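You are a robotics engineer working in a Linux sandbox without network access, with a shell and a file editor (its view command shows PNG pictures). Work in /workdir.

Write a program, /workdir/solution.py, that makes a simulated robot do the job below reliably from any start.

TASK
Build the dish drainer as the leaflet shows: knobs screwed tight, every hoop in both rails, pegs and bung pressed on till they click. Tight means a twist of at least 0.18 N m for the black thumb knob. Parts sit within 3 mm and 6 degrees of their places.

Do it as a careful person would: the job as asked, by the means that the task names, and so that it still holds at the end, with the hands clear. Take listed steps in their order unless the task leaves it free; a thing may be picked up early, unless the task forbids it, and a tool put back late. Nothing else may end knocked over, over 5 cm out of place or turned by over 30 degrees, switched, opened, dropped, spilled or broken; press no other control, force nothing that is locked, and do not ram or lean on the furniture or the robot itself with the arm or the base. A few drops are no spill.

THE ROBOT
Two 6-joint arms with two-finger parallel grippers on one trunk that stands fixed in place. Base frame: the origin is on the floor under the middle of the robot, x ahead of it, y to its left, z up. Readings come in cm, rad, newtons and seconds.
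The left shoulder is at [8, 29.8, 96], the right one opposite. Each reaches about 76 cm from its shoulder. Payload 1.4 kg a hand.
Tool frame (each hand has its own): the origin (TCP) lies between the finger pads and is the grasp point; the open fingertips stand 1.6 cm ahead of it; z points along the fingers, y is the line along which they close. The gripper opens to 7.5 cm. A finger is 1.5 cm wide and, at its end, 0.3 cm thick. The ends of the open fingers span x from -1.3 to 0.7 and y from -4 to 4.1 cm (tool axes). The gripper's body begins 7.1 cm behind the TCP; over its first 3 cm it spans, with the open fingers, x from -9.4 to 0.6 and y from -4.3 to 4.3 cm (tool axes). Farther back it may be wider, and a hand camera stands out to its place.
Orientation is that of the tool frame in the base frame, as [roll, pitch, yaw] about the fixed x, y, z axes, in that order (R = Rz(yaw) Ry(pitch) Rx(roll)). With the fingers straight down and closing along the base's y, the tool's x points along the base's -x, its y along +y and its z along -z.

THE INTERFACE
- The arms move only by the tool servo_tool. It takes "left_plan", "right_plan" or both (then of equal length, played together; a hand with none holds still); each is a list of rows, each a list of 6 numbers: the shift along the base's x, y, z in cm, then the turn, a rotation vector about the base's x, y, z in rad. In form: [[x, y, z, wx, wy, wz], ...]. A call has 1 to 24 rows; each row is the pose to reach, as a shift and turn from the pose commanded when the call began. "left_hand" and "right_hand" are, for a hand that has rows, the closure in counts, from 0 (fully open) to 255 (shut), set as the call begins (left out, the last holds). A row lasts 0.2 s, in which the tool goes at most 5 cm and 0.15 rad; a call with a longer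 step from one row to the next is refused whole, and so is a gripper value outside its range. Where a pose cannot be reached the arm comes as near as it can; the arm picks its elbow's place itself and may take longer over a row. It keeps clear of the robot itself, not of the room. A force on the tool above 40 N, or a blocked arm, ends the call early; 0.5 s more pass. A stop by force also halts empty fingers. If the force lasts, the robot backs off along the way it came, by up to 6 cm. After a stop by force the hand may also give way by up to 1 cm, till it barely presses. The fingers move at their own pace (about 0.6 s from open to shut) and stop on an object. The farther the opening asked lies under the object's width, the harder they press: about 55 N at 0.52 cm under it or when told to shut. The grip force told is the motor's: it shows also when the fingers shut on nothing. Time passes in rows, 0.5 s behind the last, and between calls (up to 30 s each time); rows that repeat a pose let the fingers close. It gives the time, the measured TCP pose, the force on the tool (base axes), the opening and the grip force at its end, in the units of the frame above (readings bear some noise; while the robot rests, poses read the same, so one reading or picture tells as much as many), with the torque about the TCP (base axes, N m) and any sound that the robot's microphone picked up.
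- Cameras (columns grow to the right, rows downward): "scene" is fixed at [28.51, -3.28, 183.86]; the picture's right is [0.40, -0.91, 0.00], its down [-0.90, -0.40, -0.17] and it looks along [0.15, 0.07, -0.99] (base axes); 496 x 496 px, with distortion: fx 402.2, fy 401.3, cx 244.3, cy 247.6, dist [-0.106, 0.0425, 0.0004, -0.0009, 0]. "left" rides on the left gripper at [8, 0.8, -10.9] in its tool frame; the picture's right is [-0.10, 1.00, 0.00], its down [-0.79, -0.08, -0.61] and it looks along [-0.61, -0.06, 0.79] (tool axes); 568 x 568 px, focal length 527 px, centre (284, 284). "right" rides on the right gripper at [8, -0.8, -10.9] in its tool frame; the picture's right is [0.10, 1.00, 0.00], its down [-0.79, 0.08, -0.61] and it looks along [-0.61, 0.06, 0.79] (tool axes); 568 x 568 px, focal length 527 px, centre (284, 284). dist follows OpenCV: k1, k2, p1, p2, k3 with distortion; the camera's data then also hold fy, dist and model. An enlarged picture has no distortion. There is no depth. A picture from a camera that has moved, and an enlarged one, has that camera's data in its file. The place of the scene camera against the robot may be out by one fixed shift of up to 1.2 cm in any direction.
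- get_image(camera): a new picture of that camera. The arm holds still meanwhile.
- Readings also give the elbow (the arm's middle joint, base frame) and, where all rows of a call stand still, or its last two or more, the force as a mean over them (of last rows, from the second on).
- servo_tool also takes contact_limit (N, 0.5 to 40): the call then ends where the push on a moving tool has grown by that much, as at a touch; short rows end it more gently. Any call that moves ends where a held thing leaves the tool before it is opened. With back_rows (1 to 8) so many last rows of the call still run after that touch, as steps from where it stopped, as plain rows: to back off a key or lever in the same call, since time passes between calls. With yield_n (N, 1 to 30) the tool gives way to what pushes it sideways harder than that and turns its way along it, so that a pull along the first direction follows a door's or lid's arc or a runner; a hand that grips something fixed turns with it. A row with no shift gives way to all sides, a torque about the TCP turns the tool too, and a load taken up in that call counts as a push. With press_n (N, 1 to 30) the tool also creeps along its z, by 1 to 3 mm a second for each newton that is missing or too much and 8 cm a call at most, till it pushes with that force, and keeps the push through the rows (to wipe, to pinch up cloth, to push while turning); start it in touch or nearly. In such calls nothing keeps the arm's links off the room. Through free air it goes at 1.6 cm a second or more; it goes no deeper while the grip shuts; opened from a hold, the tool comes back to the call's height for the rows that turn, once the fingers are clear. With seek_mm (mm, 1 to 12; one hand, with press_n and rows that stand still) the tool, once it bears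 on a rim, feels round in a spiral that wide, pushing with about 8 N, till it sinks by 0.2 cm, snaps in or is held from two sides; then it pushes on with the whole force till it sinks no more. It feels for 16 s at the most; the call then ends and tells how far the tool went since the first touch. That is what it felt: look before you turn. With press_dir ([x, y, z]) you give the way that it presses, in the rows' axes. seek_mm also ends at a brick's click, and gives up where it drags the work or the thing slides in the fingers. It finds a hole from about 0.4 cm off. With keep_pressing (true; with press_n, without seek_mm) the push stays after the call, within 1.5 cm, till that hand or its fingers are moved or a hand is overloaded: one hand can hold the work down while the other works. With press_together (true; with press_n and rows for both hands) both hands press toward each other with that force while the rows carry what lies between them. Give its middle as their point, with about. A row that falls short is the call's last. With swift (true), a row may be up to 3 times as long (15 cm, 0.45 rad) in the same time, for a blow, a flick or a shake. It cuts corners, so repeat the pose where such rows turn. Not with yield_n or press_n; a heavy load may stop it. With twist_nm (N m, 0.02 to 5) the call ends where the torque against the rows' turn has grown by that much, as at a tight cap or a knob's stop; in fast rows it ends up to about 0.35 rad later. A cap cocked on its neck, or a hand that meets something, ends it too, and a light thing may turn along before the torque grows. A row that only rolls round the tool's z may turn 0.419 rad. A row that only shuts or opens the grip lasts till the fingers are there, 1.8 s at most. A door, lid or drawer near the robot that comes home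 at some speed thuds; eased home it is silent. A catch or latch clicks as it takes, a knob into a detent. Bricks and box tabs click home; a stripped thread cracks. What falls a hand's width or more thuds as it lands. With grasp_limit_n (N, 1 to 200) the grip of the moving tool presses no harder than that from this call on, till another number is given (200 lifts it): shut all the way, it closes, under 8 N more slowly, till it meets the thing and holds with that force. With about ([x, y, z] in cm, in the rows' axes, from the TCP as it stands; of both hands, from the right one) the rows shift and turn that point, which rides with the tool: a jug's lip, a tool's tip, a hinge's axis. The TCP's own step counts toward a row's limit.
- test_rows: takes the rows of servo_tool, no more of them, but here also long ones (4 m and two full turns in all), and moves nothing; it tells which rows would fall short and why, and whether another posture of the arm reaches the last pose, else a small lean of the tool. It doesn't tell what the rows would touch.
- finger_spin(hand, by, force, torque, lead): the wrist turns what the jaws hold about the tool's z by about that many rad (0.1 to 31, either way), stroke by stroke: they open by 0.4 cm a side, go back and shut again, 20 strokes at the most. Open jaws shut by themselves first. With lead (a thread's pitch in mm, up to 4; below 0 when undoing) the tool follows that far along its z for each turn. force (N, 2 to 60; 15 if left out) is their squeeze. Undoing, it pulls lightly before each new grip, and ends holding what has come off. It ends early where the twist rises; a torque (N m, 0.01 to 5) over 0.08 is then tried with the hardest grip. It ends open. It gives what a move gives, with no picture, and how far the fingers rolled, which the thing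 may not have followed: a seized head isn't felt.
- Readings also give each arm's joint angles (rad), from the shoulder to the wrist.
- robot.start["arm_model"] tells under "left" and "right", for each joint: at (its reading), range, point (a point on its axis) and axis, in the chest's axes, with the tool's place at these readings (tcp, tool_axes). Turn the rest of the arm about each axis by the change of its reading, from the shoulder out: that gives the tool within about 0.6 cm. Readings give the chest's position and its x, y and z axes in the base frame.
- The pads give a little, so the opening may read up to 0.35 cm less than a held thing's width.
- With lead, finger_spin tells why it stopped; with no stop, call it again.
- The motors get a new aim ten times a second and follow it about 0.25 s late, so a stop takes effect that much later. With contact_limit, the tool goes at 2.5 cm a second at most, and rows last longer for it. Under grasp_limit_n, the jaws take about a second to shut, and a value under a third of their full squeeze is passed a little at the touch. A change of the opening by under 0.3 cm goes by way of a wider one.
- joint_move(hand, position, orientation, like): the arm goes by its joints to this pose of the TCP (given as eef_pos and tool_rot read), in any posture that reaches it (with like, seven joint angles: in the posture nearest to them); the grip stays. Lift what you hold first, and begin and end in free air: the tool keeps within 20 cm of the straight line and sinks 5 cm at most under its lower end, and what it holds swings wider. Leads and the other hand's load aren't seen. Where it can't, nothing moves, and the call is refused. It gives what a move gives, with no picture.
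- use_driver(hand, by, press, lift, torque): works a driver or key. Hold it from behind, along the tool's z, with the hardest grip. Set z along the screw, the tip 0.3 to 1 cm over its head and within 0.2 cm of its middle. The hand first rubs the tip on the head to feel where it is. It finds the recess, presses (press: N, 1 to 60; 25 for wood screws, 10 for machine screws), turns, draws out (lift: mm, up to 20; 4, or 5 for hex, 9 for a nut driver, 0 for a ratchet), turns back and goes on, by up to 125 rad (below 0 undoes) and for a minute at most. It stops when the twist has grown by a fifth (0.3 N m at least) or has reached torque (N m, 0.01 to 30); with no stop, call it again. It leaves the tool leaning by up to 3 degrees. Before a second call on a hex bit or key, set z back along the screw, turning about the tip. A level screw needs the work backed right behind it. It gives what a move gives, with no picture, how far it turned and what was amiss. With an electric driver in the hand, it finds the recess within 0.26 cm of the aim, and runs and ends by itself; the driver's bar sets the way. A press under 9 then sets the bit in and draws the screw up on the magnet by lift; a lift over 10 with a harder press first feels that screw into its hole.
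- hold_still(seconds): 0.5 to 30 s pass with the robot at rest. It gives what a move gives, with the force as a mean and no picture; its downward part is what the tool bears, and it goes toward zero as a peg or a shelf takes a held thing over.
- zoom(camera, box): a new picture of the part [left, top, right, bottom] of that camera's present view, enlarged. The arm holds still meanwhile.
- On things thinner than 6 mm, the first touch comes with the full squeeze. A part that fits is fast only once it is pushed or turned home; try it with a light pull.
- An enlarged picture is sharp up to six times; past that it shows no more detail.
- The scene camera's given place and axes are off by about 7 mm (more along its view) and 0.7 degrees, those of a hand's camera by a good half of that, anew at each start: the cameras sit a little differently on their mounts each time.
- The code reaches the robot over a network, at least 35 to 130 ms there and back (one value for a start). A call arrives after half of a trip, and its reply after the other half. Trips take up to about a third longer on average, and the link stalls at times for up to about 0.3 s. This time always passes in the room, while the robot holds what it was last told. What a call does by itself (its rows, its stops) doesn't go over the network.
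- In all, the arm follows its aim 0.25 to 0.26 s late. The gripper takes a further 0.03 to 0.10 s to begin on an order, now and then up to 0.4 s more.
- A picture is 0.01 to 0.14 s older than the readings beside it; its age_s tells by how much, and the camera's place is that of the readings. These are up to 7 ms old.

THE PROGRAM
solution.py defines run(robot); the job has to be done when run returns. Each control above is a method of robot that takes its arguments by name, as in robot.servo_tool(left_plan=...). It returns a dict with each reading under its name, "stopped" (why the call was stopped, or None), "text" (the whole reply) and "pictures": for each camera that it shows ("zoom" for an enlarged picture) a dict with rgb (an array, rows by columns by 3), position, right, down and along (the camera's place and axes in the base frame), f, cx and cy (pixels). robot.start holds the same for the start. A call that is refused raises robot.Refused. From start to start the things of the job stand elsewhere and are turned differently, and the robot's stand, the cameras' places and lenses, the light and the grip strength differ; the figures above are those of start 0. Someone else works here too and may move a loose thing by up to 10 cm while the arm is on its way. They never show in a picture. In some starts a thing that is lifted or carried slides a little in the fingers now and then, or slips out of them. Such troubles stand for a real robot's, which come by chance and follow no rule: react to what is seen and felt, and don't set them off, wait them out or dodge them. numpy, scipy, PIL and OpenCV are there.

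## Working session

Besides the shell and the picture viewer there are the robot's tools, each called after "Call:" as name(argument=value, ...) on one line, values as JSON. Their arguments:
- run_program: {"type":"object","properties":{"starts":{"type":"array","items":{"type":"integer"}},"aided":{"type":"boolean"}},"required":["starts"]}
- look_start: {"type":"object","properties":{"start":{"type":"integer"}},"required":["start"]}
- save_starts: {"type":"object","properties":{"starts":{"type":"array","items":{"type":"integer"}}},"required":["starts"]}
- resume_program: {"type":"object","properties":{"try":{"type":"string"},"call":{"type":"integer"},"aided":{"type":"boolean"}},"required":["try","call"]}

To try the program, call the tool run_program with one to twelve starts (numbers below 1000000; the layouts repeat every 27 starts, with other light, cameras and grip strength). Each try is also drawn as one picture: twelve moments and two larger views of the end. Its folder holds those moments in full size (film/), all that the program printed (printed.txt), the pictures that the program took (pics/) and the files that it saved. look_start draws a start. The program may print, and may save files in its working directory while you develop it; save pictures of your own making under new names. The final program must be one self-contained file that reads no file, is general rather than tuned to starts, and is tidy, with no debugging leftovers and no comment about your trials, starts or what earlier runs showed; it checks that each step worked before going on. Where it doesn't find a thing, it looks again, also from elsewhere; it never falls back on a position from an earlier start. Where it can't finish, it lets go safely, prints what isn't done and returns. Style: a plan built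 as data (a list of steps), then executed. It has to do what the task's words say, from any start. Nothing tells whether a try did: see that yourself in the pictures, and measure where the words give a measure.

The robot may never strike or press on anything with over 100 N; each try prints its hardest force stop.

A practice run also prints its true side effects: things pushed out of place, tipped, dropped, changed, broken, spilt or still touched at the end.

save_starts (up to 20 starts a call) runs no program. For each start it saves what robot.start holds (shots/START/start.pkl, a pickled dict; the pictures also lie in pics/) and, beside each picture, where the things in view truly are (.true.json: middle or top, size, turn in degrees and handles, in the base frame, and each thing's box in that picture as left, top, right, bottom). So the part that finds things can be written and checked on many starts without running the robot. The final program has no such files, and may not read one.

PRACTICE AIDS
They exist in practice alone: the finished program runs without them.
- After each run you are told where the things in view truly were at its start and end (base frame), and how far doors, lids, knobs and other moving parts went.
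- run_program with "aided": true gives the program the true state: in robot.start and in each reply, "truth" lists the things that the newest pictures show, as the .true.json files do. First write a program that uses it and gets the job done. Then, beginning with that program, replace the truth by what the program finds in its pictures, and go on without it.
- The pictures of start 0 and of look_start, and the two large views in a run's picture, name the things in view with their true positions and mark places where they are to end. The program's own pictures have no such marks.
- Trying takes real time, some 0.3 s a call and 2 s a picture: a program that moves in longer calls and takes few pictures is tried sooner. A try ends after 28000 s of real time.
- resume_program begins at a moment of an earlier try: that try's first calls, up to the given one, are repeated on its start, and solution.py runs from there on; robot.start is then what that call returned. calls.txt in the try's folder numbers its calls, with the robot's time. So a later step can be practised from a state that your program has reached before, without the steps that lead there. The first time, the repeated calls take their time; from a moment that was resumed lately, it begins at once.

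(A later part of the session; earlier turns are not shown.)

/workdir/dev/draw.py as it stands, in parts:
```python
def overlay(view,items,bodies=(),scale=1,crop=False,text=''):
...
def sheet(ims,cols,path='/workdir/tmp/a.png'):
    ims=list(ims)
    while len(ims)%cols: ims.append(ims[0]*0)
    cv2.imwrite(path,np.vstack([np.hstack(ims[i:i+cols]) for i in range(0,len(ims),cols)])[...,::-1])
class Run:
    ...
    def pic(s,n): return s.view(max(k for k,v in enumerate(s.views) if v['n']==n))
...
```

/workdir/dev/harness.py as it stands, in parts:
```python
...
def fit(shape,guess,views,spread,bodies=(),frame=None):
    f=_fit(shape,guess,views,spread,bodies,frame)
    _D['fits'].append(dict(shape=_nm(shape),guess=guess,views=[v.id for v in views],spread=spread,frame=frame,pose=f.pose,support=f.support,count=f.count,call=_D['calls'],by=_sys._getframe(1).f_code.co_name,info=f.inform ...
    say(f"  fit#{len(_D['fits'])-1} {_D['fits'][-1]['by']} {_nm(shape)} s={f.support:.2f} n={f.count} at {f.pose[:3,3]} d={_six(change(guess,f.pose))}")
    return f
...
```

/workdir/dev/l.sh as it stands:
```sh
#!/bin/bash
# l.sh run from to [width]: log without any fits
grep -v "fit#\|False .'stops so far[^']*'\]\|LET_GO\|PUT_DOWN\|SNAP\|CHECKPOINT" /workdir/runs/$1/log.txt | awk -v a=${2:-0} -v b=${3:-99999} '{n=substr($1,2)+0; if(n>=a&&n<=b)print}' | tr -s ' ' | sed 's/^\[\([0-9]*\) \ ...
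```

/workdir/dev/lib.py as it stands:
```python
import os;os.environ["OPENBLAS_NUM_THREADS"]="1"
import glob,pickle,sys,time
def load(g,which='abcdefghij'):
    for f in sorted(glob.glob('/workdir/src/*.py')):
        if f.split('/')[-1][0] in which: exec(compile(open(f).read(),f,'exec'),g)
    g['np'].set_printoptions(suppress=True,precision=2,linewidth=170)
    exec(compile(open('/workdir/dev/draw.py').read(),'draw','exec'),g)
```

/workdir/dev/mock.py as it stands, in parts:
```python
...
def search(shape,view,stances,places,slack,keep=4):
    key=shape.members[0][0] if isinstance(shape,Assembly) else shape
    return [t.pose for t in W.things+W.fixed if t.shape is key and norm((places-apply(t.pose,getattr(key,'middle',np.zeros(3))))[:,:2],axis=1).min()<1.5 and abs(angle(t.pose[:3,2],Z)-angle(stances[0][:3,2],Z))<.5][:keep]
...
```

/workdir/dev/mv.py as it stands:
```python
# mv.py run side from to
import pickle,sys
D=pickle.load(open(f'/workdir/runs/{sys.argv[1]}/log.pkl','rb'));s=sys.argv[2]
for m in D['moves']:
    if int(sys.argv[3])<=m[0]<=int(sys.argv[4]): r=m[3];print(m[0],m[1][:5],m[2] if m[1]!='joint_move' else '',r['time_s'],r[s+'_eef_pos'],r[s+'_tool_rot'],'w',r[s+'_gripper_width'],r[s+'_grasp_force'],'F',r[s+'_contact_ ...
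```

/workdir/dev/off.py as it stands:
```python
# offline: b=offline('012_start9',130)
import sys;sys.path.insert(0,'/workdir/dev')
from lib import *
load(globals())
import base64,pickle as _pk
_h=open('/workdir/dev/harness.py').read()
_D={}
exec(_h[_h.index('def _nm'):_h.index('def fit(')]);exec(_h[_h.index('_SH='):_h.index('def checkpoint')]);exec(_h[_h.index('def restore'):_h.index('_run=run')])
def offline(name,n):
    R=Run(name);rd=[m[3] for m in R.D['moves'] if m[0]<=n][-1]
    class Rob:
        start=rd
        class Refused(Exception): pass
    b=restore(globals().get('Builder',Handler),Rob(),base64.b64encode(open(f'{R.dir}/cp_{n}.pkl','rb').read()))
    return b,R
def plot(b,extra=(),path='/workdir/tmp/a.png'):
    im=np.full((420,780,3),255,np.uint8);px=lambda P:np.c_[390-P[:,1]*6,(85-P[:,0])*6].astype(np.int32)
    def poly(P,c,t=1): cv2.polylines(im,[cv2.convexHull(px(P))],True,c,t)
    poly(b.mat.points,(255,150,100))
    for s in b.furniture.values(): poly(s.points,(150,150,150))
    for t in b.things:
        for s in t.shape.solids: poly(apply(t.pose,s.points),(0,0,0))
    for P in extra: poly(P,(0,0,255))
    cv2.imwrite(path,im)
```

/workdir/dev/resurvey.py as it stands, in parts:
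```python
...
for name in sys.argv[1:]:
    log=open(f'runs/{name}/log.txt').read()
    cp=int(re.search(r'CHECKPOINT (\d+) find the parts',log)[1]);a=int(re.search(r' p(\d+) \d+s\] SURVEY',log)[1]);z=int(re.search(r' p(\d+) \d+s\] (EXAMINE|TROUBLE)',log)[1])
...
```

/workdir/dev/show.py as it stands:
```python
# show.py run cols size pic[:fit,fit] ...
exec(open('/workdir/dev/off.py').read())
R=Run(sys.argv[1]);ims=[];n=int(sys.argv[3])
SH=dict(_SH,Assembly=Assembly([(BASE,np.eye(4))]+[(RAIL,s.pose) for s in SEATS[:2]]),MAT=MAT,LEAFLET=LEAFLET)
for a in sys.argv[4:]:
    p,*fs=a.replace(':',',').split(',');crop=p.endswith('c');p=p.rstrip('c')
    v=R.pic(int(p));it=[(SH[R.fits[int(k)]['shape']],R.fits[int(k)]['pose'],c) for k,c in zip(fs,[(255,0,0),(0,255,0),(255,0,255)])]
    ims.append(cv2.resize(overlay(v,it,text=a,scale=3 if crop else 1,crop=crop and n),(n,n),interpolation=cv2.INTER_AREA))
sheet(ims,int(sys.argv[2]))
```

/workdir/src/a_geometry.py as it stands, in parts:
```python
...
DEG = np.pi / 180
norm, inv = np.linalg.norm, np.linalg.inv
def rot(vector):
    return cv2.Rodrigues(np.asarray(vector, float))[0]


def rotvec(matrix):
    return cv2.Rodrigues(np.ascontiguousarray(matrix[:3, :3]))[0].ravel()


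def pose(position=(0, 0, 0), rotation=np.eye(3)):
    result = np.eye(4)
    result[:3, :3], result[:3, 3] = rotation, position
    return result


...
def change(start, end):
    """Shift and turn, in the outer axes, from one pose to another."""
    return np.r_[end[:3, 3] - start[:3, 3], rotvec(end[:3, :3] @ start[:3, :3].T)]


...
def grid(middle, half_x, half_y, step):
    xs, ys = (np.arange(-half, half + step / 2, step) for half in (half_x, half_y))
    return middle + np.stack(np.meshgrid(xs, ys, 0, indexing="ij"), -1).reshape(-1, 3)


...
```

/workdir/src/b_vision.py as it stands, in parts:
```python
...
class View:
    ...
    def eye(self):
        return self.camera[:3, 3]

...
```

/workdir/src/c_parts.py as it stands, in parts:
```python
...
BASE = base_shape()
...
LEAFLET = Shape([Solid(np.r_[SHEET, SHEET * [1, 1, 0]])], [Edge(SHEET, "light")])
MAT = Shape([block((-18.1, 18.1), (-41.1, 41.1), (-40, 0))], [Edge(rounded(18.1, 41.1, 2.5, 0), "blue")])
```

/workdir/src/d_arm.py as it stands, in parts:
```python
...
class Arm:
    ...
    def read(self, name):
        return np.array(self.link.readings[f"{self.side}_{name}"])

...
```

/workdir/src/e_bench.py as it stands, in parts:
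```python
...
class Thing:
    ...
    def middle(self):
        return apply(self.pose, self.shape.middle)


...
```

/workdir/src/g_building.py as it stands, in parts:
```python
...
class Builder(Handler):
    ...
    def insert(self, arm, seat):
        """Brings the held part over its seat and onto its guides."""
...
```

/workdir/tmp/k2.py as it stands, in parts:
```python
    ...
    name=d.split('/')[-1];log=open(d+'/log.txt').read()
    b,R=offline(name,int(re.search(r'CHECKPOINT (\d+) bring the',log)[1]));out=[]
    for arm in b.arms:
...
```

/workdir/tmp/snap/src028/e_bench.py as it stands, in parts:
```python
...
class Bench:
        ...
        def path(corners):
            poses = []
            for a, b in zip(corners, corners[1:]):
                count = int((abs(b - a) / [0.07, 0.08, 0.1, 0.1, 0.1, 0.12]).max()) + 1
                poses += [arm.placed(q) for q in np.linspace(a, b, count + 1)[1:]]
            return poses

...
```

```bash
cd /workdir && cat dev/draw.py | head -40; cat > tmp/m1.py <<'E'
import sys;sys.path.insert(0,'/workdir/dev')
from off import *
import re
for name in sys.argv[1:]:
    log=open(f'runs/{name}/log.txt').read()
    cp=int(re.search(r'CHECKPOINT (\d+)',log)[1])
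    b,R=offline(name,cp)
    n=int(re.search(r' p(\d+) \d+s\] ===== calibrate',log)[1])
    v=R.pic(n)
    T=pose(b.mat.points[b.mat.points[:,2]>70].mean(0),rot(Z*b.mat_yaw))
    base=b.base.origin
    f0=fit(MAT,T,[v],(1,1,1e-3,1e-3,1e-3,2))
    f1=fit(MAT,T,[v],(1,1,0.2,0.7,0.7,2),frame=pose(base[:3,3]))
    print(name,'eye',v.eye.round(0),'level',(rotvec(b.scene_error)/DEG)[:2],'base z',base[2,3].round(2),'mat',round(f0.support,2),round(f1.support,2),change(T,f1.pose)/[1,1,1,DEG,DEG,DEG])
E
python tmp/m1.py $(cd runs; ls -d 03[67]_*)
```

```text
def overlay(view,items,bodies=(),scale=1,crop=False,text=''):
    im=cv2.resize(np.clip(view.rgb,0,255).astype(np.uint8),None,fx=scale,fy=scale,interpolation=cv2.INTER_CUBIC);U=[]
    for shape,T,col in items:
        P,N,c=shape.visible_edges(T,view,bodies);u=(view.project(P)+.5)*scale-.5;U.append(u)
        for a in u: cv2.circle(im,tuple(int(round(x*16)) for x in a),12,col,-1,cv2.LINE_AA,4)
    U=np.vstack(U) if U else []
    if crop and len(U):
        c=(U.min(0)+U.max(0))/2;r=int(min((U.max(0)-U.min(0)).max()*.6+12,im.shape[0]/2));c=np.clip(c,r,im.shape[0]-r).astype(int)
        im=im[c[1]-r:c[1]+r,c[0]-r:c[0]+r]
    if crop: im=cv2.resize(im,(crop,crop),interpolation=cv2.INTER_AREA)
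    im=np.ascontiguousarray(im)
    if text: cv2.putText(im,text,(3,12),0,.42,(0,0,0),3);cv2.putText(im,text,(3,12),0,.42,(255,255,0),1)
    return im
def sheet(ims,cols,path='/workdir/tmp/a.png'):
    ims=list(ims)
    while len(ims)%cols: ims.append(ims[0]*0)
    cv2.imwrite(path,np.vstack([np.hstack(ims[i:i+cols]) for i in range(0,len(ims),cols)])[...,::-1])
class Run:
    balance=1.
    def __init__(s,name):
        s.dir=sorted(glob.glob(f'/workdir/runs/{name}'))[-1];s.D=pickle.load(open(s.dir+'/log.pkl','rb'))
        s.files=sorted([f for f in glob.glob(s.dir+'/pics/*.png') if not f.split('/')[-1].startswith('000_')],key=lambda f:int(f.split('/')[-1].split('_')[0]))
        s.views=s.D['views'];s.fits=s.D['fits']
    def view(s,k):
        v=s.views[k]
        return View(dict(v,rgb=cv2.imread(s.files[v['n']])[...,::-1]),v['camera'],[(Solid(p),T,m) for p,T,m in v['hidden']],v.get('balance',s.balance))
    def pic(s,n): return s.view(max(k for k,v in enumerate(s.views) if v['n']==n))
def six(v): return np.asarray(v)*[1,1,1,57.3,57.3,57.3]
036_start162 eye [ 21. -23. 180.] level [-0.13 -0.23] base z 74.34 mat 0.83 0.85 [ 0.    0.04 -0.02 -0.29 -0.07 -0.1 ]
036_start163 eye [ 23.  19. 183.] level [ 0.16 -0.5 ] base z 74.97 mat 0.88 0.88 [-0.    0.02 -0.01 -0.06 -0.06 -0.01]
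036_start17 eye [ -2. -34. 211.] level [-0.36 -0.  ] base z 73.22 mat 0.83 0.85 [-0.01  0.07 -0.01 -0.16 -0.23 -0.08]
036_start18 eye [  6. -22. 215.] level [-0.14 -0.18] base z 74.01 mat 0.81 0.82 [-0.01 -0.02  0.02  0.1  -0.12  0.02]
036_start19 eye [ 30.  31. 184.] level [-0.05 -0.06] base z 74.2 mat 0.89 0.89 [-0.    0.02 -0.02 -0.05 -0.02 -0.  ]
036_start20 eye [ 12.  57. 198.] level [ 0.25 -0.48] base z 75.64 mat 0.88 0.88 [-0.   -0.   -0.01 -0.01 -0.1  -0.  ]
036_start21 eye [  1.  11. 209.] level [-0.16 -0.17] base z 74.43 mat 0.81 0.81 [-0.   -0.01 -0.    0.01 -0.11  0.  ]
036_start22 eye [ 11.  -6. 216.] level [-0.31 -0.54] base z 73.14 mat 0.75 0.75 [-0.    0.01 -0.   -0.06 -0.11 -0.  ]
036_start23 eye [ 26.  -6. 186.] level [-0.2  -0.15] base z 72.65 mat 0.75 0.75 [-0.04  0.    0.04 -0.03 -0.02  0.  ]
036_start24 eye [ 24.  24. 184.] level [-0.2  -0.14] base z 73.7 mat 0.9 0.91 [ 0.   -0.02 -0.04  0.05 -0.12  0.01]
036_start25 eye [  3. 103. 124.] level [-0.35 -0.15] base z 74.21 mat 0.64 0.7 [ 0.07 -0.29 -0.08 -0.2   0.03 -0.06]
036_start26 eye [  5.  12. 210.] level [-0.15 -0.28] base z 74.17 mat 0.8 0.8 [ 0.   -0.02 -0.02  0.09 -0.05  0.03]
037_start164 eye [ 47.  74. 145.] level [-0.03  0.41] base z 75.05 mat 0.78 0.79 [ 0.   -0.01 -0.04  0.03 -0.07  0.01]
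037_start165 eye [  9.   5. 216.] level [-0.07 -0.31] base z 73.58 mat 0.8 0.8 [-0.01  0.    0.03 -0.06  0.01 -0.01]
037_start167 eye [  5.  22. 213.] level [-0.09 -0.54] base z 74.53 mat 0.83 0.83 [-0.01  0.    0.01 -0.03 -0.07  0.01]
037_start171 eye [ -3. -29. 211.] level [ 0.25 -0.29] base z 73.17 mat 0.81 0.82 [-0.02 -0.03  0.01 -0.02 -0.2  -0.01]
037_start173 eye [ 13. -27. 212.] level [-0.25 -0.19] base z 74.95 mat 0.85 0.87 [ 0.01  0.02 -0.03 -0.22 -0.05 -0.03]
037_start175 eye [ 16.  -7. 217.] level [-0.33 -0.36] base z 73.75 mat 0.82 0.83 [-0.01 -0.02  0.04  0.06 -0.08  0.02]
037_start177 eye [  5.   9. 219.] level [-0.25 -0.7 ] base z 72.91 mat 0.78 0.78 [-0.01 -0.02  0.04 -0.   -0.01  0.01]
037_start178 eye [  2.  16. 214.] level [-0.29 -0.12] base z 74.29 mat 0.87 0.87 [-0.   -0.   -0.01  0.01 -0.09  0.01]
037_start51 eye [ 27.  23. 179.] level [-0.02 -0.01] base z 72.25 mat 0.87 0.88 [ 0.   -0.   -0.05  0.01 -0.1   0.  ]
037_start52 eye [ 17.  74. 106.] level [-0.7  -0.24] base z 73.76 mat 0.56 0.64 [ 0.08 -0.13 -0.14  0.07  0.09  0.06]
037_start78 eye [ 20.  79. 135.] level [ 0.08 -0.06] base z 75.54 mat 0.83 0.84 [ 0.01 -0.02 -0.03 -0.03  0.05 -0.02]
037_start79 eye [  2. -34. 214.] level [0.01 0.01] base z 74.04 mat 0.81 0.81 [-0.01 -0.07  0.02 -0.   -0.01 -0.04]
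```

```bash
cd /workdir && cat > tmp/m2.py <<'E'
import sys;sys.path.insert(0,'/workdir/dev')
from off import *
b,R=offline('037_start52',831)
v=R.pic(2)
T=pose(b.mat.points[b.mat.points[:,2]>70].mean(0),rot(Z*b.mat_yaw))
L=pose([T[0,3]+24.6,T[1,3]+4.0,b.table])
f=fit(LEAFLET,L,[v],(1,1,1e-3,1e-3,1e-3,2));print(f.support,change(L,f.pose))
f2=fit(LEAFLET,L,[v],(1,1,.5,.5,.5,2));print(f2.support,six(change(L,f2.pose)))
sheet([overlay(v,[(MAT,T,(255,0,0)),(LEAFLET,L,(255,0,255)),(LEAFLET,f2.pose,(0,255,0)),(BASE,b.base.origin,(255,255,0))],scale=2)],1)
E
python tmp/m2.py; grep "LEAFLET" runs/037_start79/log.txt | cut -c1-150
```

```text
0.7314421619784011 [ 0.31 -1.62  0.   -0.   -0.    0.  ]
0.882890892759703 [-0.17 -0.9   0.35  0.09 -0.06  0.5 ]
[7 p2 8s]   fit#18 find_fixture LEAFLET s=0.96 n=68 at [65.55 -4.18 73.34] d=[-0.02  0.08  0.    0.    0.   -0.8 ]
[7 p2 8s]   fit#19 find_fixture LEAFLET s=0.34 n=68 at [59.23 -5.81 73.34] d=[-0.34 -0.55 -0.   -0.    0.    0.  ]
[7 p2 8s]   fit#20 find_fixture LEAFLET s=0.30 n=68 at [62.46 -2.67 73.34] d=[-0.11 -0.41 -0.   -0.   -0.    0.26]
[7 p2 8s]   fit#21 find_fixture LEAFLET s=0.31 n=69 at [64.06 -6.21 73.34] d=[ 0.49  1.05 -0.   -0.    0.   -1.75]
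```

View /workdir/tmp/a.png

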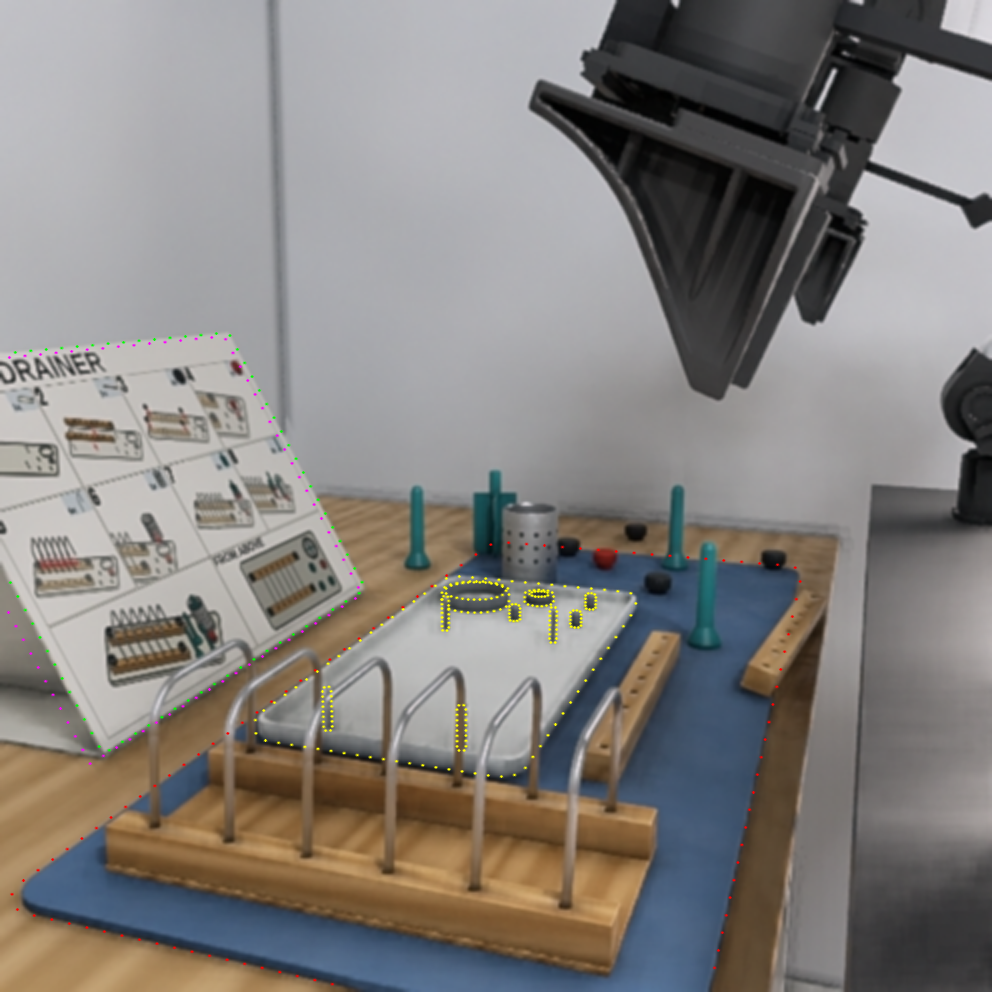

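```bash
cd /workdir && cat > tmp/m3.py <<'E'
import sys;sys.path.insert(0,'/workdir/dev')
from off import *
import re,time
for name in sys.argv[1:]:
    log=open(f'runs/{name}/log.txt').read()
    cp=int(re.search(r'CHECKPOINT (\d+)',log)[1])
    b,R=offline(name,cp)
    n=int(re.search(r' p(\d+) \d+s\] ===== calibrate',log)[1])
    v=R.pic(n)
    if v.eye[2]>170 and hash(name)%5: continue
    behind = np.r_[b.mat.points[:, 0].max() + 9, b.mat.middle[1], b.table]
    out=[]
    for span,slack in ((30,.8),(10,.8),(10,1.2)):
        t0=time.time()
        stances = [pose(rotation=rot(Z * yaw * DEG)) for yaw in range(-span, span+1, 2)]
        fits=[fit(LEAFLET,T,[v],(1,1,.3,1e-3,1e-3,2)) for T in search(LEAFLET,v,stances,grid(behind,10,40,1.),slack,30)]
        k=max(range(len(fits)),key=lambda k:fits[k].support)
        first=min(j for j in range(len(fits)) if norm(fits[j].pose[:3,3]-fits[k].pose[:3,3])<1)
        out.append((first,len(fits),round(fits[k].support,2),round(rotvec(fits[k].pose)[2]/DEG,1),round(time.time()-t0,1)))
    print(name,v.eye.round(0),out)
E
python tmp/m3.py $(cd runs; ls -d 03[3-7]_*)
```

```text
033_start108 [ 20.  79. 141.] [(0, 10, np.float64(0.89), np.float64(-0.2), 0.2), (0, 6, np.float64(0.89), np.float64(-0.2), 0.1), (0, 4, np.float64(0.91), np.float64(-0.2), 0.1)]
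033_start109 [ 31.  77. 149.] [(0, 19, np.float64(0.92), np.float64(-7.1), 0.3), (0, 7, np.float64(0.92), np.float64(-7.1), 0.1), (0, 5, np.float64(0.93), np.float64(-7.0), 0.1)]
034_start111 [ 22. -14. 184.] [(0, 14, np.float64(0.88), np.float64(-6.1), 0.2), (0, 5, np.float64(0.89), np.float64(-6.4), 0.1), (0, 1, np.float64(0.86), np.float64(-5.7), 0.0)]
034_start120 [ 21. -18. 180.] [(0, 7, np.float64(0.85), np.float64(-0.3), 0.1), (0, 3, np.float64(0.85), np.float64(-0.3), 0.1), (0, 1, np.float64(0.84), np.float64(-0.1), 0.0)]
034_start123 [ 21.  36. 179.] [(0, 10, np.float64(0.93), np.float64(-10.1), 0.2), (0, 3, np.float64(0.93), np.float64(-10.1), 0.1), (0, 2, np.float64(0.93), np.float64(-10.1), 0.1)]
034_start86 [ 28.  13. 184.] [(0, 8, np.float64(0.91), np.float64(-10.3), 0.2), (0, 3, np.float64(0.91), np.float64(-10.3), 0.1), (0, 2, np.float64(0.91), np.float64(-10.3), 0.1)]
035_start143 [ 32.  74. 147.] [(0, 17, np.float64(0.91), np.float64(-7.7), 0.3), (0, 7, np.float64(0.91), np.float64(-7.7), 0.1), (0, 4, np.float64(0.9), np.float64(-7.7), 0.1)]
035_start144 [ 36.  74. 147.] [(0, 20, np.float64(0.93), np.float64(-7.9), 0.3), (0, 6, np.float64(0.93), np.float64(-7.9), 0.1), (0, 4, np.float64(0.93), np.float64(-7.9), 0.1)]
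035_start146 [ 12.   3. 214.] [(0, 10, np.float64(0.94), np.float64(5.5), 0.2), (0, 6, np.float64(0.94), np.float64(5.5), 0.1), (0, 2, np.float64(0.95), np.float64(5.5), 0.1)]
035_start148 [  7.  25. 211.] [(0, 9, np.float64(0.89), np.float64(12.0), 0.2), (0, 5, np.float64(0.88), np.float64(11.8), 0.1), (0, 3, np.float64(0.88), np.float64(11.8), 0.1)]
036_start25 [  3. 103. 124.] [(0, 21, np.float64(0.83), np.float64(0.7), 0.3), (0, 10, np.float64(0.83), np.float64(0.7), 0.1), (0, 6, np.float64(0.84), np.float64(0.9), 0.1)]
037_start164 [ 47.  74. 145.] [(0, 17, np.float64(0.91), np.float64(-8.6), 0.3), (0, 7, np.float64(0.91), np.float64(-8.6), 0.1), (0, 5, np.float64(0.91), np.float64(-8.5), 0.1)]
037_start167 [  5.  22. 213.] [(0, 10, np.float64(0.96), np.float64(-10.2), 0.2), (0, 3, np.float64(0.96), np.float64(-10.2), 0.1), (0, 2, np.float64(0.96), np.float64(-10.2), 0.1)]
037_start51 [ 27.  23. 179.] [(0, 7, np.float64(0.92), np.float64(8.8), 0.2), (0, 4, np.float64(0.92), np.float64(8.8), 0.1), (0, 3, np.float64(0.92), np.float64(8.8), 0.1)]
037_start52 [ 17.  74. 106.] [(8, 22, np.float64(0.87), np.float64(0.4), 0.3), (4, 10, np.float64(0.87), np.float64(0.4), 0.1), (3, 6, np.float64(0.81), np.float64(0.3), 0.1)]
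037_start78 [ 20.  79. 135.] [(0, 8, np.float64(0.81), np.float64(8.4), 0.2), (0, 4, np.float64(0.81), np.float64(8.4), 0.1), (0, 2, np.float64(0.81), np.float64(8.4), 0.1)]
```

```bash
cd /workdir && cat runs/037_start175/printed.txt; grep -n "=====" runs/037_start175/log.txt | cut -c1-80; sh dev/l.sh 037_start175 $(grep "===== mount knob 3" runs/037_start175/log.txt | sed 's/^\[\([0-9]*\).*/\1/') 9999 190 | head -90
```

```text
mount knob 3: the fingers missed the knob
mount knob 3: the fingers missed the knob
mount knob 3: the fingers missed the knob
mount knob 3: the right arm was stopped: stopped in row 3 (right hand): the held thing left the tool; the commanded pose is now the measured one
mount knob 3: the fingers missed the knob
Not done: mount knob 3, mount knob 4, mount bung 1, mount hoop 1, mount hoop 2, mount hoop 3, mount hoop 4, mount hoop 5, mount hoop 6, mount cup 1, mount divider 1, mount peg 1, mount peg 2, mount peg 3
calls 719 pics 166 sim 1514.8 real 1681 cpu 176
1:[0 p-1 0s] ===== find the base and the table
24:[7 p2 7s] ===== calibrate the arms
145:[96 p26 210s] ===== find the parts
1139:[154 p53 365s] ===== bring the base within reach
1217:[225 p67 526s] ===== mount rail 1
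1283:[252 p74 576s] ===== mount rail 2
1373:[278 p81 623s] ===== mount knob 1
1658:[404 p106 896s] ===== mount knob 2
1792:[503 p125 1095s] ===== mount knob 3
2611:[715 p165 1506s] ===== take the hands away
503 p125 INSPECT knob@[36.21 16.64 76.33] T0 v149
503 p125 -> [-0.01 -0.01 0.05 0.04 -0.07 -0.]
503 p125 ===== mount knob 3
503 p125 EXAMINE knob@[37.32 -32.32 75.11] T86
510 p127 SET_ASIDE knob@[37.35 -32.2 75.04] T86 
510 p127 GRASP knob@[37.35 -32.2 75.04] T86 move(right c=5.9 g=2.00 z0=[-0.1 -0.43 -0.9] to [41.88 -26.98 73.89] x1=[-0.6 0.16 -0.79])
518 p129 TROUBLE in grasp the fingers missed the knob
518 p129 RECOVER
522 p129 CHECK_PLACE BASE@[40.26 -0.55 73.75] T0
525 p130 EXAMINE knob@[37.26 -32.22 75.07] T86
530 p132 EXAMINE knob@[37.11 -32.29 75.03] T86
535 p134 SET_ASIDE knob@[37.33 -32.37 75.03] T86 
535 p134 GRASP knob@[37.33 -32.37 75.03] T86 move(right c=9.0 g=2.00 z0=[-0.1 -0.43 -0.9] to [41.88 -26.98 73.89] x1=[-0.6 0.16 -0.79])
549 p137 -> True
549 p137 EXAMINE knob@[41.78 -27.34 73.99] T8
552 p138 GRASP knob@[41.39 -27.39 73.75] T0 move(right c=4.8 g=0.00 z0=[0. -0. -1.] to [44.83 -6.31 76.37] x1=[-0.89 -0.46 -0.])
563 p141 sight [-0.08 0.09 4.36] hold [0.14 -0.02 -0.04 0.01 -3.28 0.] F [-7.7 -4.5 -0.1] -0.09 
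565 p142 sight [0.16 0.01 2.34] hold [0.14 -0.02 -0.04 0.01 -3.3 0.] F [-1.5 -0.9 2.9] 0.06 
567 p142 ready [0.03 0. 1.44]
568 p142 enter True [-0.05 0.07 0.56] hold [0.14 -0.02 -0.04 0.01 -3.3 0.] F [0.5 0.6 4.3] 0.08 
569 p142 turn {'twist_nm': 0.25} False M [-0.12 -0.26 0.12] F [5.6 0.9 7.4] lag 2.0 j6 1.19
569 p142 REGRIP right 
574 p143 -> 0.58
575 p143 turn {'swift': True} False M [0.14 -0.52 0.03] F [7.6 2.8 -1.4] lag 3.1 j6 1.758
575 p143 REGRIP right 
580 p144 -> 0.54
581 p144 turn {'swift': True} False M [0.14 -0.72 0.03] F [4.5 3. -0.2] lag 3.4 j6 1.738
581 p144 REGRIP right 
586 p145 -> 0.46
587 p145 turn {'swift': True} False M [0.04 -0.63 0.06] F [6.4 3.1 -1.] lag 1.9 j6 1.768
587 p145 REGRIP right 
592 p146 -> 0.39
593 p146 turn {'swift': True} False M [0.1 -0.55 0.04] F [5.6 3.6 -0.5] lag 3.6 j6 1.735
593 p146 REGRIP right 
598 p147 -> 0.33
599 p147 turn {'swift': True} False M [0.13 -0.74 0.04] F [5.4 2.2 -0.7] lag 3.5 j6 1.738
599 p147 REGRIP right 
603 p148 -> 0.27
604 p148 turn {'swift': True} False M [-0.06 -0.59 0.05] F [6.6 3.7 0.] lag 1.4 j6 1.772
604 p148 REGRIP right 
609 p149 -> 0.21
610 p149 turn {'swift': True} False M [0.01 -0.56 0.02] F [6.5 2.6 -0.4] lag 3.0 j6 1.742
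610 p149 REGRIP right 
615 p150 -> 0.14
616 p150 turn {'twist_nm': 0.15} False M [-0.05 0.01 0.06] F [2.2 1.8 -0.1] lag 0.6 j6 1.225
616 p150 REGRIP right 
621 p151 TROUBLE in regrip the fingers missed the knob
621 p151 RECOVER
624 p151 CHECK_PLACE BASE@[40.51 0.08 73.91] T0
627 p152 INSPECT knob@[45.27 -6.16 76.37] T0 
629 p153 -> [0.02 -0. 0.07 0.1 0.08 0.]
629 p153 GRASP knob@[45.28 -6. 76.44] T0 move(right c=8.1 g=0.00 z0=[0. -0. -1.] to [45.28 -6. 76.37] x1=[-0.47 0.88 -0.])
637 p155 TROUBLE in grasp the fingers missed the knob
637 p155 RECOVER
640 p155 CHECK_PLACE BASE@[40.35 -0.03 73.71] T0
644 p156 INSPECT knob@[45.32 -6.18 76.44] T0 
646 p157 -> [0.01 -0. 0.09 0.04 0.03 -0.]
646 p157 GRASP knob@[45.28 -6.07 76.46] T0 move(right c=8.0 g=0.00 z0=[-0. 0. -1.] to [45.28 -6.07 76.37] x1=[0.47 -0.88 -0.])
655 p159 turn {'twist_nm': 0.25} False M [0.09 -0.71 0.04] F [6.1 1.8 -0.2] lag 2.1 j6 1.719
655 p159 REGRIP right 
660 p160 -> -0.01
661 p160 REPLY servo_tool True ['stopped in row 4 (right hand): the held thing left the tool']
661 p160 turn {'twist_nm': 0.15} True M [0.01 0.02 -0.05] F [7.8 4.9 -1.7] lag 0.0 j6 -1.684
661 p160 TIGHTEN right 
663 p160 turn {'rest': 2} False M [-0.03 -0.07 0.03] F [-7.3 -3.8 0.8] lag 0.5 j6 -1.583
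664 p160 turn {'rest': 2} False M [0.02 -0.07 0.04] F [-8.3 -6.5 2.] lag 0.5 j6 -1.442
665 p160 turn {'rest': 2} False M [-0.02 -0.05 0.08] F [-8.5 -5.8 0.7] lag 0.6 j6 -1.307
666 p160 turn {'rest': 2} False M [0.01 -0.11 0.] F [-9.5 -6. 0.9] lag 0.5 j6 -1.169
667 p160 turn {'rest': 2} False M [-0.03 -0.06 0.03] F [-4.1 -2.4 1.2] lag 0.7 j6 -1.035
668 p160 turn {'rest': 2} False M [-0.04 -0.06 0.04] F [-5.8 -3.2 1.9] lag 0.8 j6 -0.904
669 p160 turn {'rest': 2} False M [-0.01 -0.05 0.04] F [-9.8 -5.6 0.7] lag 0.7 j6 -0.77
670 p160 turn {'rest': 2} False M [-0.01 -0.07 0.07] F [-4.6 -2.1 0.7] lag 0.6 j6 -0.641
671 p160 turn {'rest': 2} False M [0.02 -0.05 0.06] F [-8.8 -5.8 1.4] lag 0.7 j6 -0.51
672 p160 turn {'rest': 2} False M [-0.06 -0.03 0.03] F [-9.3 -4.9 0.8] lag 0.5 j6 -0.377
673 p160 turn {'rest': 2} False M [-0.04 -0.06 0.01] F [-9.4 -5.4 0.1] lag 0.4 j6 -0.246
674 p160 turn {'rest': 2} False M [-0.02 -0.05 0.03] F [-8.8 -5.5 1.] lag 0.7 j6 -0.122
675 p160 turn {'rest': 2} False M [-0.01 -0.08 0.01] F [-4.8 -3.7 0.6] lag 0.6 j6 0.01
676 p160 turn {'rest': 2} False M [0.03 -0.03 0.04] F [-2.5 -2. 1.] lag 0.6 j6 0.138
677 p160 turn {'rest': 2} False M [0.02 0. 0.09] F [9. 3.2 0.6] lag 0.8 j6 0.264
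678 p160 turn {'rest': 2} False M [0.03 0.01 0.07] F [8.4 4.2 1.6] lag 0.7 j6 0.394
679 p160 turn {'rest': 2} False M [0. -0.01 0.03] F [7.6 3.4 -0.2] lag 0.7 j6 0.525
680 p160 turn {'rest': 2} False M [0.01 -0.02 0.07] F [8.6 3.7 1.] lag 0.8 j6 0.654
681 p160 turn {'rest': 2} False M [0. -0.05 0.09] F [8.9 4. 0.6] lag 0.8 j6 0.785
682 p160 turn {'rest': 2} False M [-0.05 -0.02 0.05] F [7.9 3.4 2.4] lag 1.0 j6 0.916
683 p160 turn {'rest': 2} False M [-0.01 -0.02 0.09] F [8.3 2.6 2.2] lag 0.9 j6 1.051
684 p160 turn {'rest': 2} False M [-0.14 0.04 0.11] F [8.3 5. 2.3] lag 0.8 j6 1.187
685 p160 turn {'rest': 2} False M [-0.14 0.05 0.03] F [7.9 3.3 1.6] lag 0.7 j6 1.325
686 p160 turn {'rest': 2} False M [-0.04 0.01 0.1] F [3.1 1. 1.2] lag 0.8 j6 1.459
687 p160 turn {'rest': 2} False M [-0.03 -0.05 0.07] F [4.8 2.2 0.6] lag 1.0 j6 1.597
688 p160 turn {'rest': 2} False M [-0.07 -0.07 0.08] F [7. 2.9 1.1] lag 1.0 j6 1.735
```

```bash
cd /workdir && sed -n '/^def pinches/,/^$/p;/^KNOB = /,/^[A-Z]* = Part/p;/^FINGERTIP/p;/^def hand_shape/,/^$/p' src/c_parts.py; cat src/d_arm.py
```

```text
def hand_shape(opening):
    fingers = [Solid([(x, side * (opening / 2 + y), z) for z, *s in piece for x in s[:2] for y in s[2:]])
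               for side in (1, -1) for piece in (FINGER[:3], FINGER[2:])]
    return Shape(fingers + [PALM], [Edge(f.points, "dark", merges=True) for f in fingers])

FINGERTIP = FINGER[0][0]
def pinches(point, width, depth, cost=0.0, yaw=0, roll=0):
    """Grips on a point of a part, all round the closing line; the tips pass it by depth."""
    return [Grip(pose(point, downward(yaw, pitch, roll)) @ pose(Z * (depth - FINGERTIP)),
                 np.array(point, float), width, pitch, cost + abs(pitch) / 30)
            for pitch in np.arange(-180, 180, 7.5)]

KNOB = Part("knob", "black", ROUND, [0 * Y, 87 * Y, 180 * Y],
            pinches(1.15 * Z, 2.7, 0.7) + pinches(0.95 * Z, 2.7, 0.35, 2) + pinches(1.35 * Z, 2.7, 0.35, 3),
            [lathe([(0.98, 0.4), (1.36, 0.65), (1.36, 1.63), (1.21, 1.8)]), lathe([(0.98, 0), (0.98, 0.5)])],
            [Edge(circle(0.35, 0), "dark", -Z)], "dark", np.outer([8, 16, 24, 32, 95, 103], Y))
BUNG = Part("bung", "red", ROUND, [0 * Y, 62 * Y, 90 * Y, 180 * Y],
# ---------------------------------------------------------------- arms

OPEN = 7.5
STIFFNESS = np.array([80, 80, 80, 10, 10, 10]) * 100.0  # N cm per rad

# What calibration finds, and how large each error may be expected to be.
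OFFSETS, SAG, FOOT, TIP, MOUNT = np.split(np.arange(24), [6, 12, 15, 18])
ERROR_SIZES = np.repeat([3 * DEG, 1 * DEG, 1.5, 0.6, 0.35, 0.5 * DEG], [6, 6, 3, 3, 3, 3])


class Trouble(Exception):
    """Something did not go as planned; the step may be tried again."""


class Link:
    """The robot, its newest readings, and the arm whose order it is known to hold."""

    def __init__(self, robot):
        self.robot = robot
        self.readings = robot.start
        self.heard = ""
        self.in_step = None

    def call(self, name, **arguments):
        try:
            reply = getattr(self.robot, name)(**arguments)
        except self.robot.Refused as refusal:
            raise Trouble(f"{name} was refused: {refusal}") from None
        if "left_eef_pos" in reply:
            self.readings = reply
        self.heard += str(reply.get("heard", ""))
        return reply

    def picture(self, camera, box=None):
        if box is None:
            return self.call("get_image", camera=camera)["pictures"][camera]
        return self.call("zoom", camera=camera, box=box)["pictures"]["zoom"]


class Chain:
    """An arm's links. Its angles count from the upright, stretched arm."""

    AXES = (Z, Y, Y, Y, X, Z)

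    def __init__(self, model, chest):
        at, limits, points, axes = (np.delete(model[key], 2, axis=0)
                                    for key in ("at", "range", "point", "axis"))
        points = points + chest
        tool = pose(np.add(model["tcp"], chest), np.transpose(model["tool_axes"]))
        wrist = points[5] + axes[5] * ((points[4] - points[5]) @ axes[5])
        self.foot = np.r_[points[0, :2], points[1, 2]]
        self.lengths = norm(np.diff([self.foot, *points[1:4], wrist], axis=0), axis=1)
        self.steps = [self.foot, *(self.lengths[:, None] * [X, Z, Z, Z]), np.zeros(3)]
        self.to_tool = (tool[:3, 3] - wrist) @ tool[:3, :3]
        q = self.angles(tool)
        signs = np.sign((self.joint_axes(self.frames(q)) * axes).sum(1))
        self.limits = np.sort(q[:, None] + signs[:, None] * (limits - at[:, None]))
        self.limits[2, 0] = 0.3

    def frames(self, q):
        """The frame behind each joint, then the tool's."""
        found = [np.eye(4)]
        for step, axis, value in zip(self.steps, self.AXES, q):
            found.append(found[-1] @ pose(step, rot(axis * value)))
        return np.array(found[1:] + [found[-1] @ pose(self.to_tool)])

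    def tool(self, q):
        return self.frames(q)[-1]

    def joint_axes(self, frames):
        return np.einsum("kij,kj->ki", frames[:6, :3, :3], self.AXES)

    def torques(self, q, point, force):
        """What a force at a point of the tool does to each joint."""
        frames = self.frames(q)
        levers = apply(frames[-1], point) - frames[:6, :3, 3]
        return (np.cross(levers, force) * self.joint_axes(frames)).sum(1)

    def angles(self, tool):
        out, upper, fore, last = self.lengths
        x, y, z = tool[:3, 3] - tool[:3, :3] @ self.to_tool - self.foot
        heading = math.atan2(y, x)
        R = rot(-Z * heading) @ tool[:3, :3]
        slope = math.atan2(R[0, 2], R[2, 2]) % (2 * np.pi)
        r, z = math.hypot(x, y) - out - last * math.sin(slope), z - last * math.cos(slope)
        cosine = (r * r + z * z - upper ** 2 - fore ** 2) / (2 * upper * fore)
        elbow = math.acos(max(-1, min(1, cosine)))
        shoulder = math.atan2(r, z) - math.atan2(fore * math.sin(elbow), upper + fore * math.cos(elbow))
        return np.array([heading, shoulder, elbow, slope - shoulder - elbow,
                         math.atan2(-R[1, 2], math.hypot(R[1, 0], R[1, 1])), math.atan2(R[1, 0], R[1, 1])])

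    def room(self, q):
        """How far the nearest joint is from its limit."""
        return min((q - self.limits[:, 0]).min(), (self.limits[:, 1] - q).min())


class Arm:
    """One arm, driven in true poses: its calibration stands between them and the readings."""

    def __init__(self, link, side):
        start = link.robot.start
        self.link, self.side = link, side
        self.chain = Chain(start["arm_model"][side], start["chest position"])
        self.order = self.reading
        self.given_mount = inv(self.reading) @ camera_of(start["pictures"][side])
        self.errors = np.zeros(len(ERROR_SIZES))
        self.sightings = []
        self.balance = np.ones(3)
        self.held = self.grip = None
        self.waiting_yaw = 0.0
        self.hold = np.eye(4)

    def read(self, name):
        return np.array(self.link.readings[f"{self.side}_{name}"])

    @property
    def reading(self):
        return pose(self.read("eef_pos"), Rotation.from_euler("xyz", self.read("tool_rot")).as_matrix())

    @property
    def opening(self):
        return max(float(self.read("gripper_width")), 0.0)

    @property
    def gripping(self):
        return self.held is not None and abs(self.opening - self.grip.width + 0.1) < 0.3

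    @property
    def tool(self):
        return self.corrected(self.reading, self.errors)

    @property
    def aim(self):
        return self.corrected(self.order, self.errors)

    def joint_errors(self, q, errors):
        return errors[OFFSETS] + errors[SAG] * self.chain.torques(q, (-4, 0, -12), -Z / 30)

    def corrected(self, reading, errors):
        q = self.chain.angles(reading)
        return pose(errors[FOOT]) @ self.chain.tool(q + self.joint_errors(q, errors)) @ pose(errors[TIP])

    def uncorrected(self, tool):
        true = q = self.angles(tool)
        for _ in range(2):
            q = true - self.joint_errors(q, self.errors)
        return self.chain.tool(q)

    def angles(self, tool):
        return self.chain.angles(pose(-self.errors[FOOT]) @ tool @ pose(-self.errors[TIP]))

    def placed(self, q):
        return pose(self.errors[FOOT]) @ self.chain.tool(q) @ pose(self.errors[TIP])

    def frames(self, tool):
        return pose(self.errors[FOOT]) @ self.chain.frames(self.angles(tool))

    def room(self, tool):
        q = self.angles(tool)
        return min(self.chain.room(q), self.chain.room(q - self.errors[OFFSETS]))

    @property
    def mount(self):
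        return changed(self.given_mount, self.errors[MOUNT])

    def view(self, picture):
        tool = self.tool
        return View(picture, tool @ self.mount, hand_shape(round(self.opening, 1)).bodies(tool, 0.12), self.balance)

    def foresight(self, tool):
        """What the camera would take in from a pose, with the hand open."""
        blank = self.link.robot.start["pictures"][self.side]
        return View(blank, tool @ self.mount, hand_shape(OPEN).bodies(tool, 0.6))

    def look(self):
        return self.view(self.link.picture(self.side))

    def note(self, reading, camera, information, slack):
        """Keeps where the camera was found: in the room or, with no reading, on the hand."""
        doubt = inv(information + 1e-2 * np.eye(6))
        doubt += np.diag(np.repeat([slack, 2 * slack * DEG], 3) ** 2)
        self.sightings.append((reading, camera, inv(np.linalg.cholesky(doubt))))

    def calibrate(self):
        """Fits the errors to all sightings; returns how far off each of them is left."""
        def misses(scaled):
            errors = scaled * ERROR_SIZES
            mount = changed(self.given_mount, errors[MOUNT])
            return np.concatenate([scaled] + [
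                weight @ change(camera, mount if reading is None else self.corrected(reading, errors) @ mount)
                for reading, camera, weight in self.sightings])

        result = least_squares(misses, self.errors / ERROR_SIZES + 1e-2, loss="soft_l1", f_scale=2,
                               max_nfev=25, ftol=1e-4)
        self.errors = result.x * ERROR_SIZES
        return norm(result.fun[len(ERROR_SIZES):].reshape(-1, 6), axis=1)

    def renew_order(self):
        """A stop or a move by joints leaves the robot with orders of its own; this sets a known one."""
        reading = self.reading
        with contextlib.suppress(Trouble):
            self.link.call("joint_move", hand=self.side, position=self.read("eef_pos").tolist(),
                           orientation=self.read("tool_rot").tolist(), like=self.read("joint angles").tolist())
            self.order, self.link.in_step = reading, self

    def play(self, poses, rest=0, **options):
        """Moves through true poses, a row each if the speed limits allow; tells of a wanted stop."""
        if poses and self.link.in_step is not self:
            self.renew_order()
        orders, haste = [self.order], 3 if options.get("swift") else 1
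        for tool in poses:
            orders += between(orders[-1], self.uncorrected(tool), 4.8 * haste, 0.145 * haste)
        orders = orders[1:] + orders[-1:] * rest
        for first in range(0, len(orders), 24):
            batch = orders[first:first + 24]
            options[f"{self.side}_plan"] = [change(self.order, T).tolist() for T in batch]
            reply = self.link.call("servo_tool", **options)
            self.order = batch[-1]
            if reply["stopped"] or "short" in reply["text"]:
                self.order, self.link.in_step = self.reading, None
                if reply["stopped"] and options.keys() & {"twist_nm", "press_n", "contact_limit"}:
                    return True
                if poses or reply["stopped"]:
                    raise Trouble(f"the {self.side} arm was stopped: {reply['stopped'] or 'out of reach'}")
        return False

    def line(self, tool, pace=1.5, rest=0):
        self.play(between(self.aim, tool, pace, 0.1), rest)

    def pushing(self, tool, force):
        """The order under which the soft arm, held at a pose, pushes with a force."""
        q = self.angles(tool)
        return self.placed(q + self.chain.torques(q, (0, 0, 0), force) / STIFFNESS)

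    def press(self, force, rest=5, **options):
        """Bears straight down with a force."""
        down = unit(change(self.order, self.uncorrected(raised(self.aim, -1)))[:3])
        self.play([], rest, press_n=force, press_dir=down.tolist(), **options)
        self.order, self.link.in_step = self.reading, None

    def set_opening(self, opening):
        counts = int(np.clip(round(255 * (1 - opening / OPEN)), 0, 255))
        self.play([], rest=2, **{f"{self.side}_hand": counts})
```

```bash
cd /workdir && python dev/show.py 037_start175 4 480 129 143 150 151 154 155 159 160; python dev/mv.py 037_start175 right 603 640 | cut -c1-200
```

```text
603 servo {'right_hand': 255} 1307.0 [45.92, -7.24, 80.93] [-3.084, 0.005, -0.592] w 2.55 52.3 F [6.6, 5.0, 0.6]  
604 servo {'swift': True} 1310.6 [45.57, -6.56, 81.0] [3.081, -0.033, 1.804] w 2.55 52.3 F [6.6, 3.7, 0.0]  
605 servo {'right_hand': 71} 1311.8 [45.38, -6.62, 81.02] [3.093, -0.035, 1.784] w 5.45 0.1 F [6.5, 4.6, -0.6]  
606 servo {'swift': True} 1315.8 [45.85, -7.29, 80.73] [-3.092, 0.009, -0.592] w 5.45 0.1 F [6.2, 4.7, -1.8]  
608 servo {} 1317.7 [45.85, -7.29, 80.74] [-3.092, 0.009, -0.592] w 5.45 0.1 F [6.3, 4.0, -2.5]  
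609 servo {'right_hand': 255} 1319.1 [45.93, -7.15, 80.77] [-3.085, 0.009, -0.586] w 2.56 52.1 F [5.9, 4.7, -0.5]  
610 servo {'swift': True} 1322.6 [45.59, -6.62, 80.95] [3.074, -0.029, 1.834] w 2.52 51.9 F [6.5, 2.6, -0.4]  
611 servo {'right_hand': 71} 1323.8 [45.25, -6.74, 80.88] [3.094, -0.033, 1.791] w 5.48 0.0 F [0.7, -0.1, -3.5]  
612 servo {'swift': True} 1327.8 [45.85, -7.34, 80.82] [-3.089, 0.009, -0.593] w 5.48 0.0 F [6.4, 5.8, -1.9]  
614 servo {} 1329.7 [45.86, -7.34, 80.82] [-3.089, 0.009, -0.591] w 5.48 0.1 F [-0.6, 0.6, -2.6]  
615 servo {'right_hand': 255} 1331.1 [45.95, -7.25, 80.85] [-3.084, 0.007, -0.588] w 2.53 51.5 F [7.2, 6.2, -0.6]  
616 servo {'twist_nm': 0.15} 1338.3 [45.39, -6.68, 80.84] [3.072, 0.002, 2.353] w 2.53 51.9 F [2.2, 1.8, -0.1]  
617 servo {'right_hand': 71} 1339.6 [45.18, -6.75, 80.93] [3.084, -0.005, 2.349] w 5.47 0.0 F [-4.5, -2.3, -1.7]  
618 servo {'swift': True} 1343.2 [45.92, -7.39, 80.82] [-3.089, 0.007, -0.588] w 5.47 0.1 F [7.5, 4.9, -2.4]  
620 servo {} 1345.1 [45.91, -7.37, 80.82] [-3.088, 0.007, -0.588] w 5.47 0.0 F [0.5, 0.9, -2.8]  
621 servo {'right_hand': 255} 1346.5 [46.15, -7.32, 81.13] [-3.081, 0.005, -0.586] w 0.0 37.6 F [-0.8, -1.1, 1.1]  
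622 servo {'right_hand': 221} 1347.7 [46.12, -7.28, 81.13] [-3.081, 0.004, -0.585] w 1.01 0.0 F [-0.4, -0.4, 2.5]  
623 servo {} 1349.3 [46.16, -7.25, 83.32] [-3.08, 0.002, -0.585] w 1.01 0.0 F [0.9, 1.1, -4.2]  
624 servo {} 1350.7 [46.32, -7.22, 85.51] [-3.079, 0.002, -0.585] w 1.01 0.1 F [2.2, 0.5, -3.9]  
625 servo {'right_hand': 0} 1352.1 [46.27, -7.24, 85.66] [-3.083, 0.004, -0.585] w 7.5 0.2 F [-1.1, -0.4, -3.2]  
626 servo {} 1355.8 [38.09, -28.13, 94.11] [-2.833, 0.377, -1.485] w 7.5 0.1 F [5.6, -0.4, 1.9]  
628 servo {} 1361.0 [44.68, -15.71, 84.9] [-3.14, 0.567, -1.742] w 7.5 0.0 F [-6.2, -1.2, 0.3]  
630 servo {'right_hand': 95} 1363.9 [44.7, -15.68, 84.92] [-3.138, 0.567, -1.74] w 4.7 0.1 F [-7.6, -0.8, 0.8]  
631 servo {} 1369.4 [45.54, -6.19, 85.4] [3.074, -0.031, 2.061] w 4.7 0.1 F [-8.8, -3.8, -0.7]  
632 servo {} 1370.6 [45.55, -6.19, 85.39] [3.074, -0.031, 2.058] w 4.7 0.3 F [-8.3, -4.4, 0.8]  
634 servo {} 1374.7 [45.33, -6.39, 81.24] [3.082, -0.031, 2.056] w 4.7 0.1 F [-1.3, -0.5, 2.2]  
636 servo {} 1376.6 [45.38, -6.43, 81.03] [3.082, -0.031, 2.055] w 4.7 0.1 F [-0.2, 0.4, 3.1]  
637 servo {'right_hand': 255} 1378.0 [45.33, -6.37, 81.1] [3.086, -0.035, 2.056] w 0.0 39.7 F [-5.7, -3.6, 4.6]  
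638 servo {'right_hand': 221} 1379.2 [45.27, -6.41, 81.07] [3.086, -0.037, 2.056] w 1.03 1.7 F [4.2, 2.0, 5.8]  
639 servo {} 1380.8 [45.42, -6.33, 83.33] [3.082, -0.035, 2.058] w 0.98 0.0 F [-0.1, 1.3, -3.5]  
640 servo {} 1382.2 [45.47, -6.3, 85.6] [3.084, -0.035, 2.058] w 0.98 0.2 F [1.0, -0.1, -3.0]  
```

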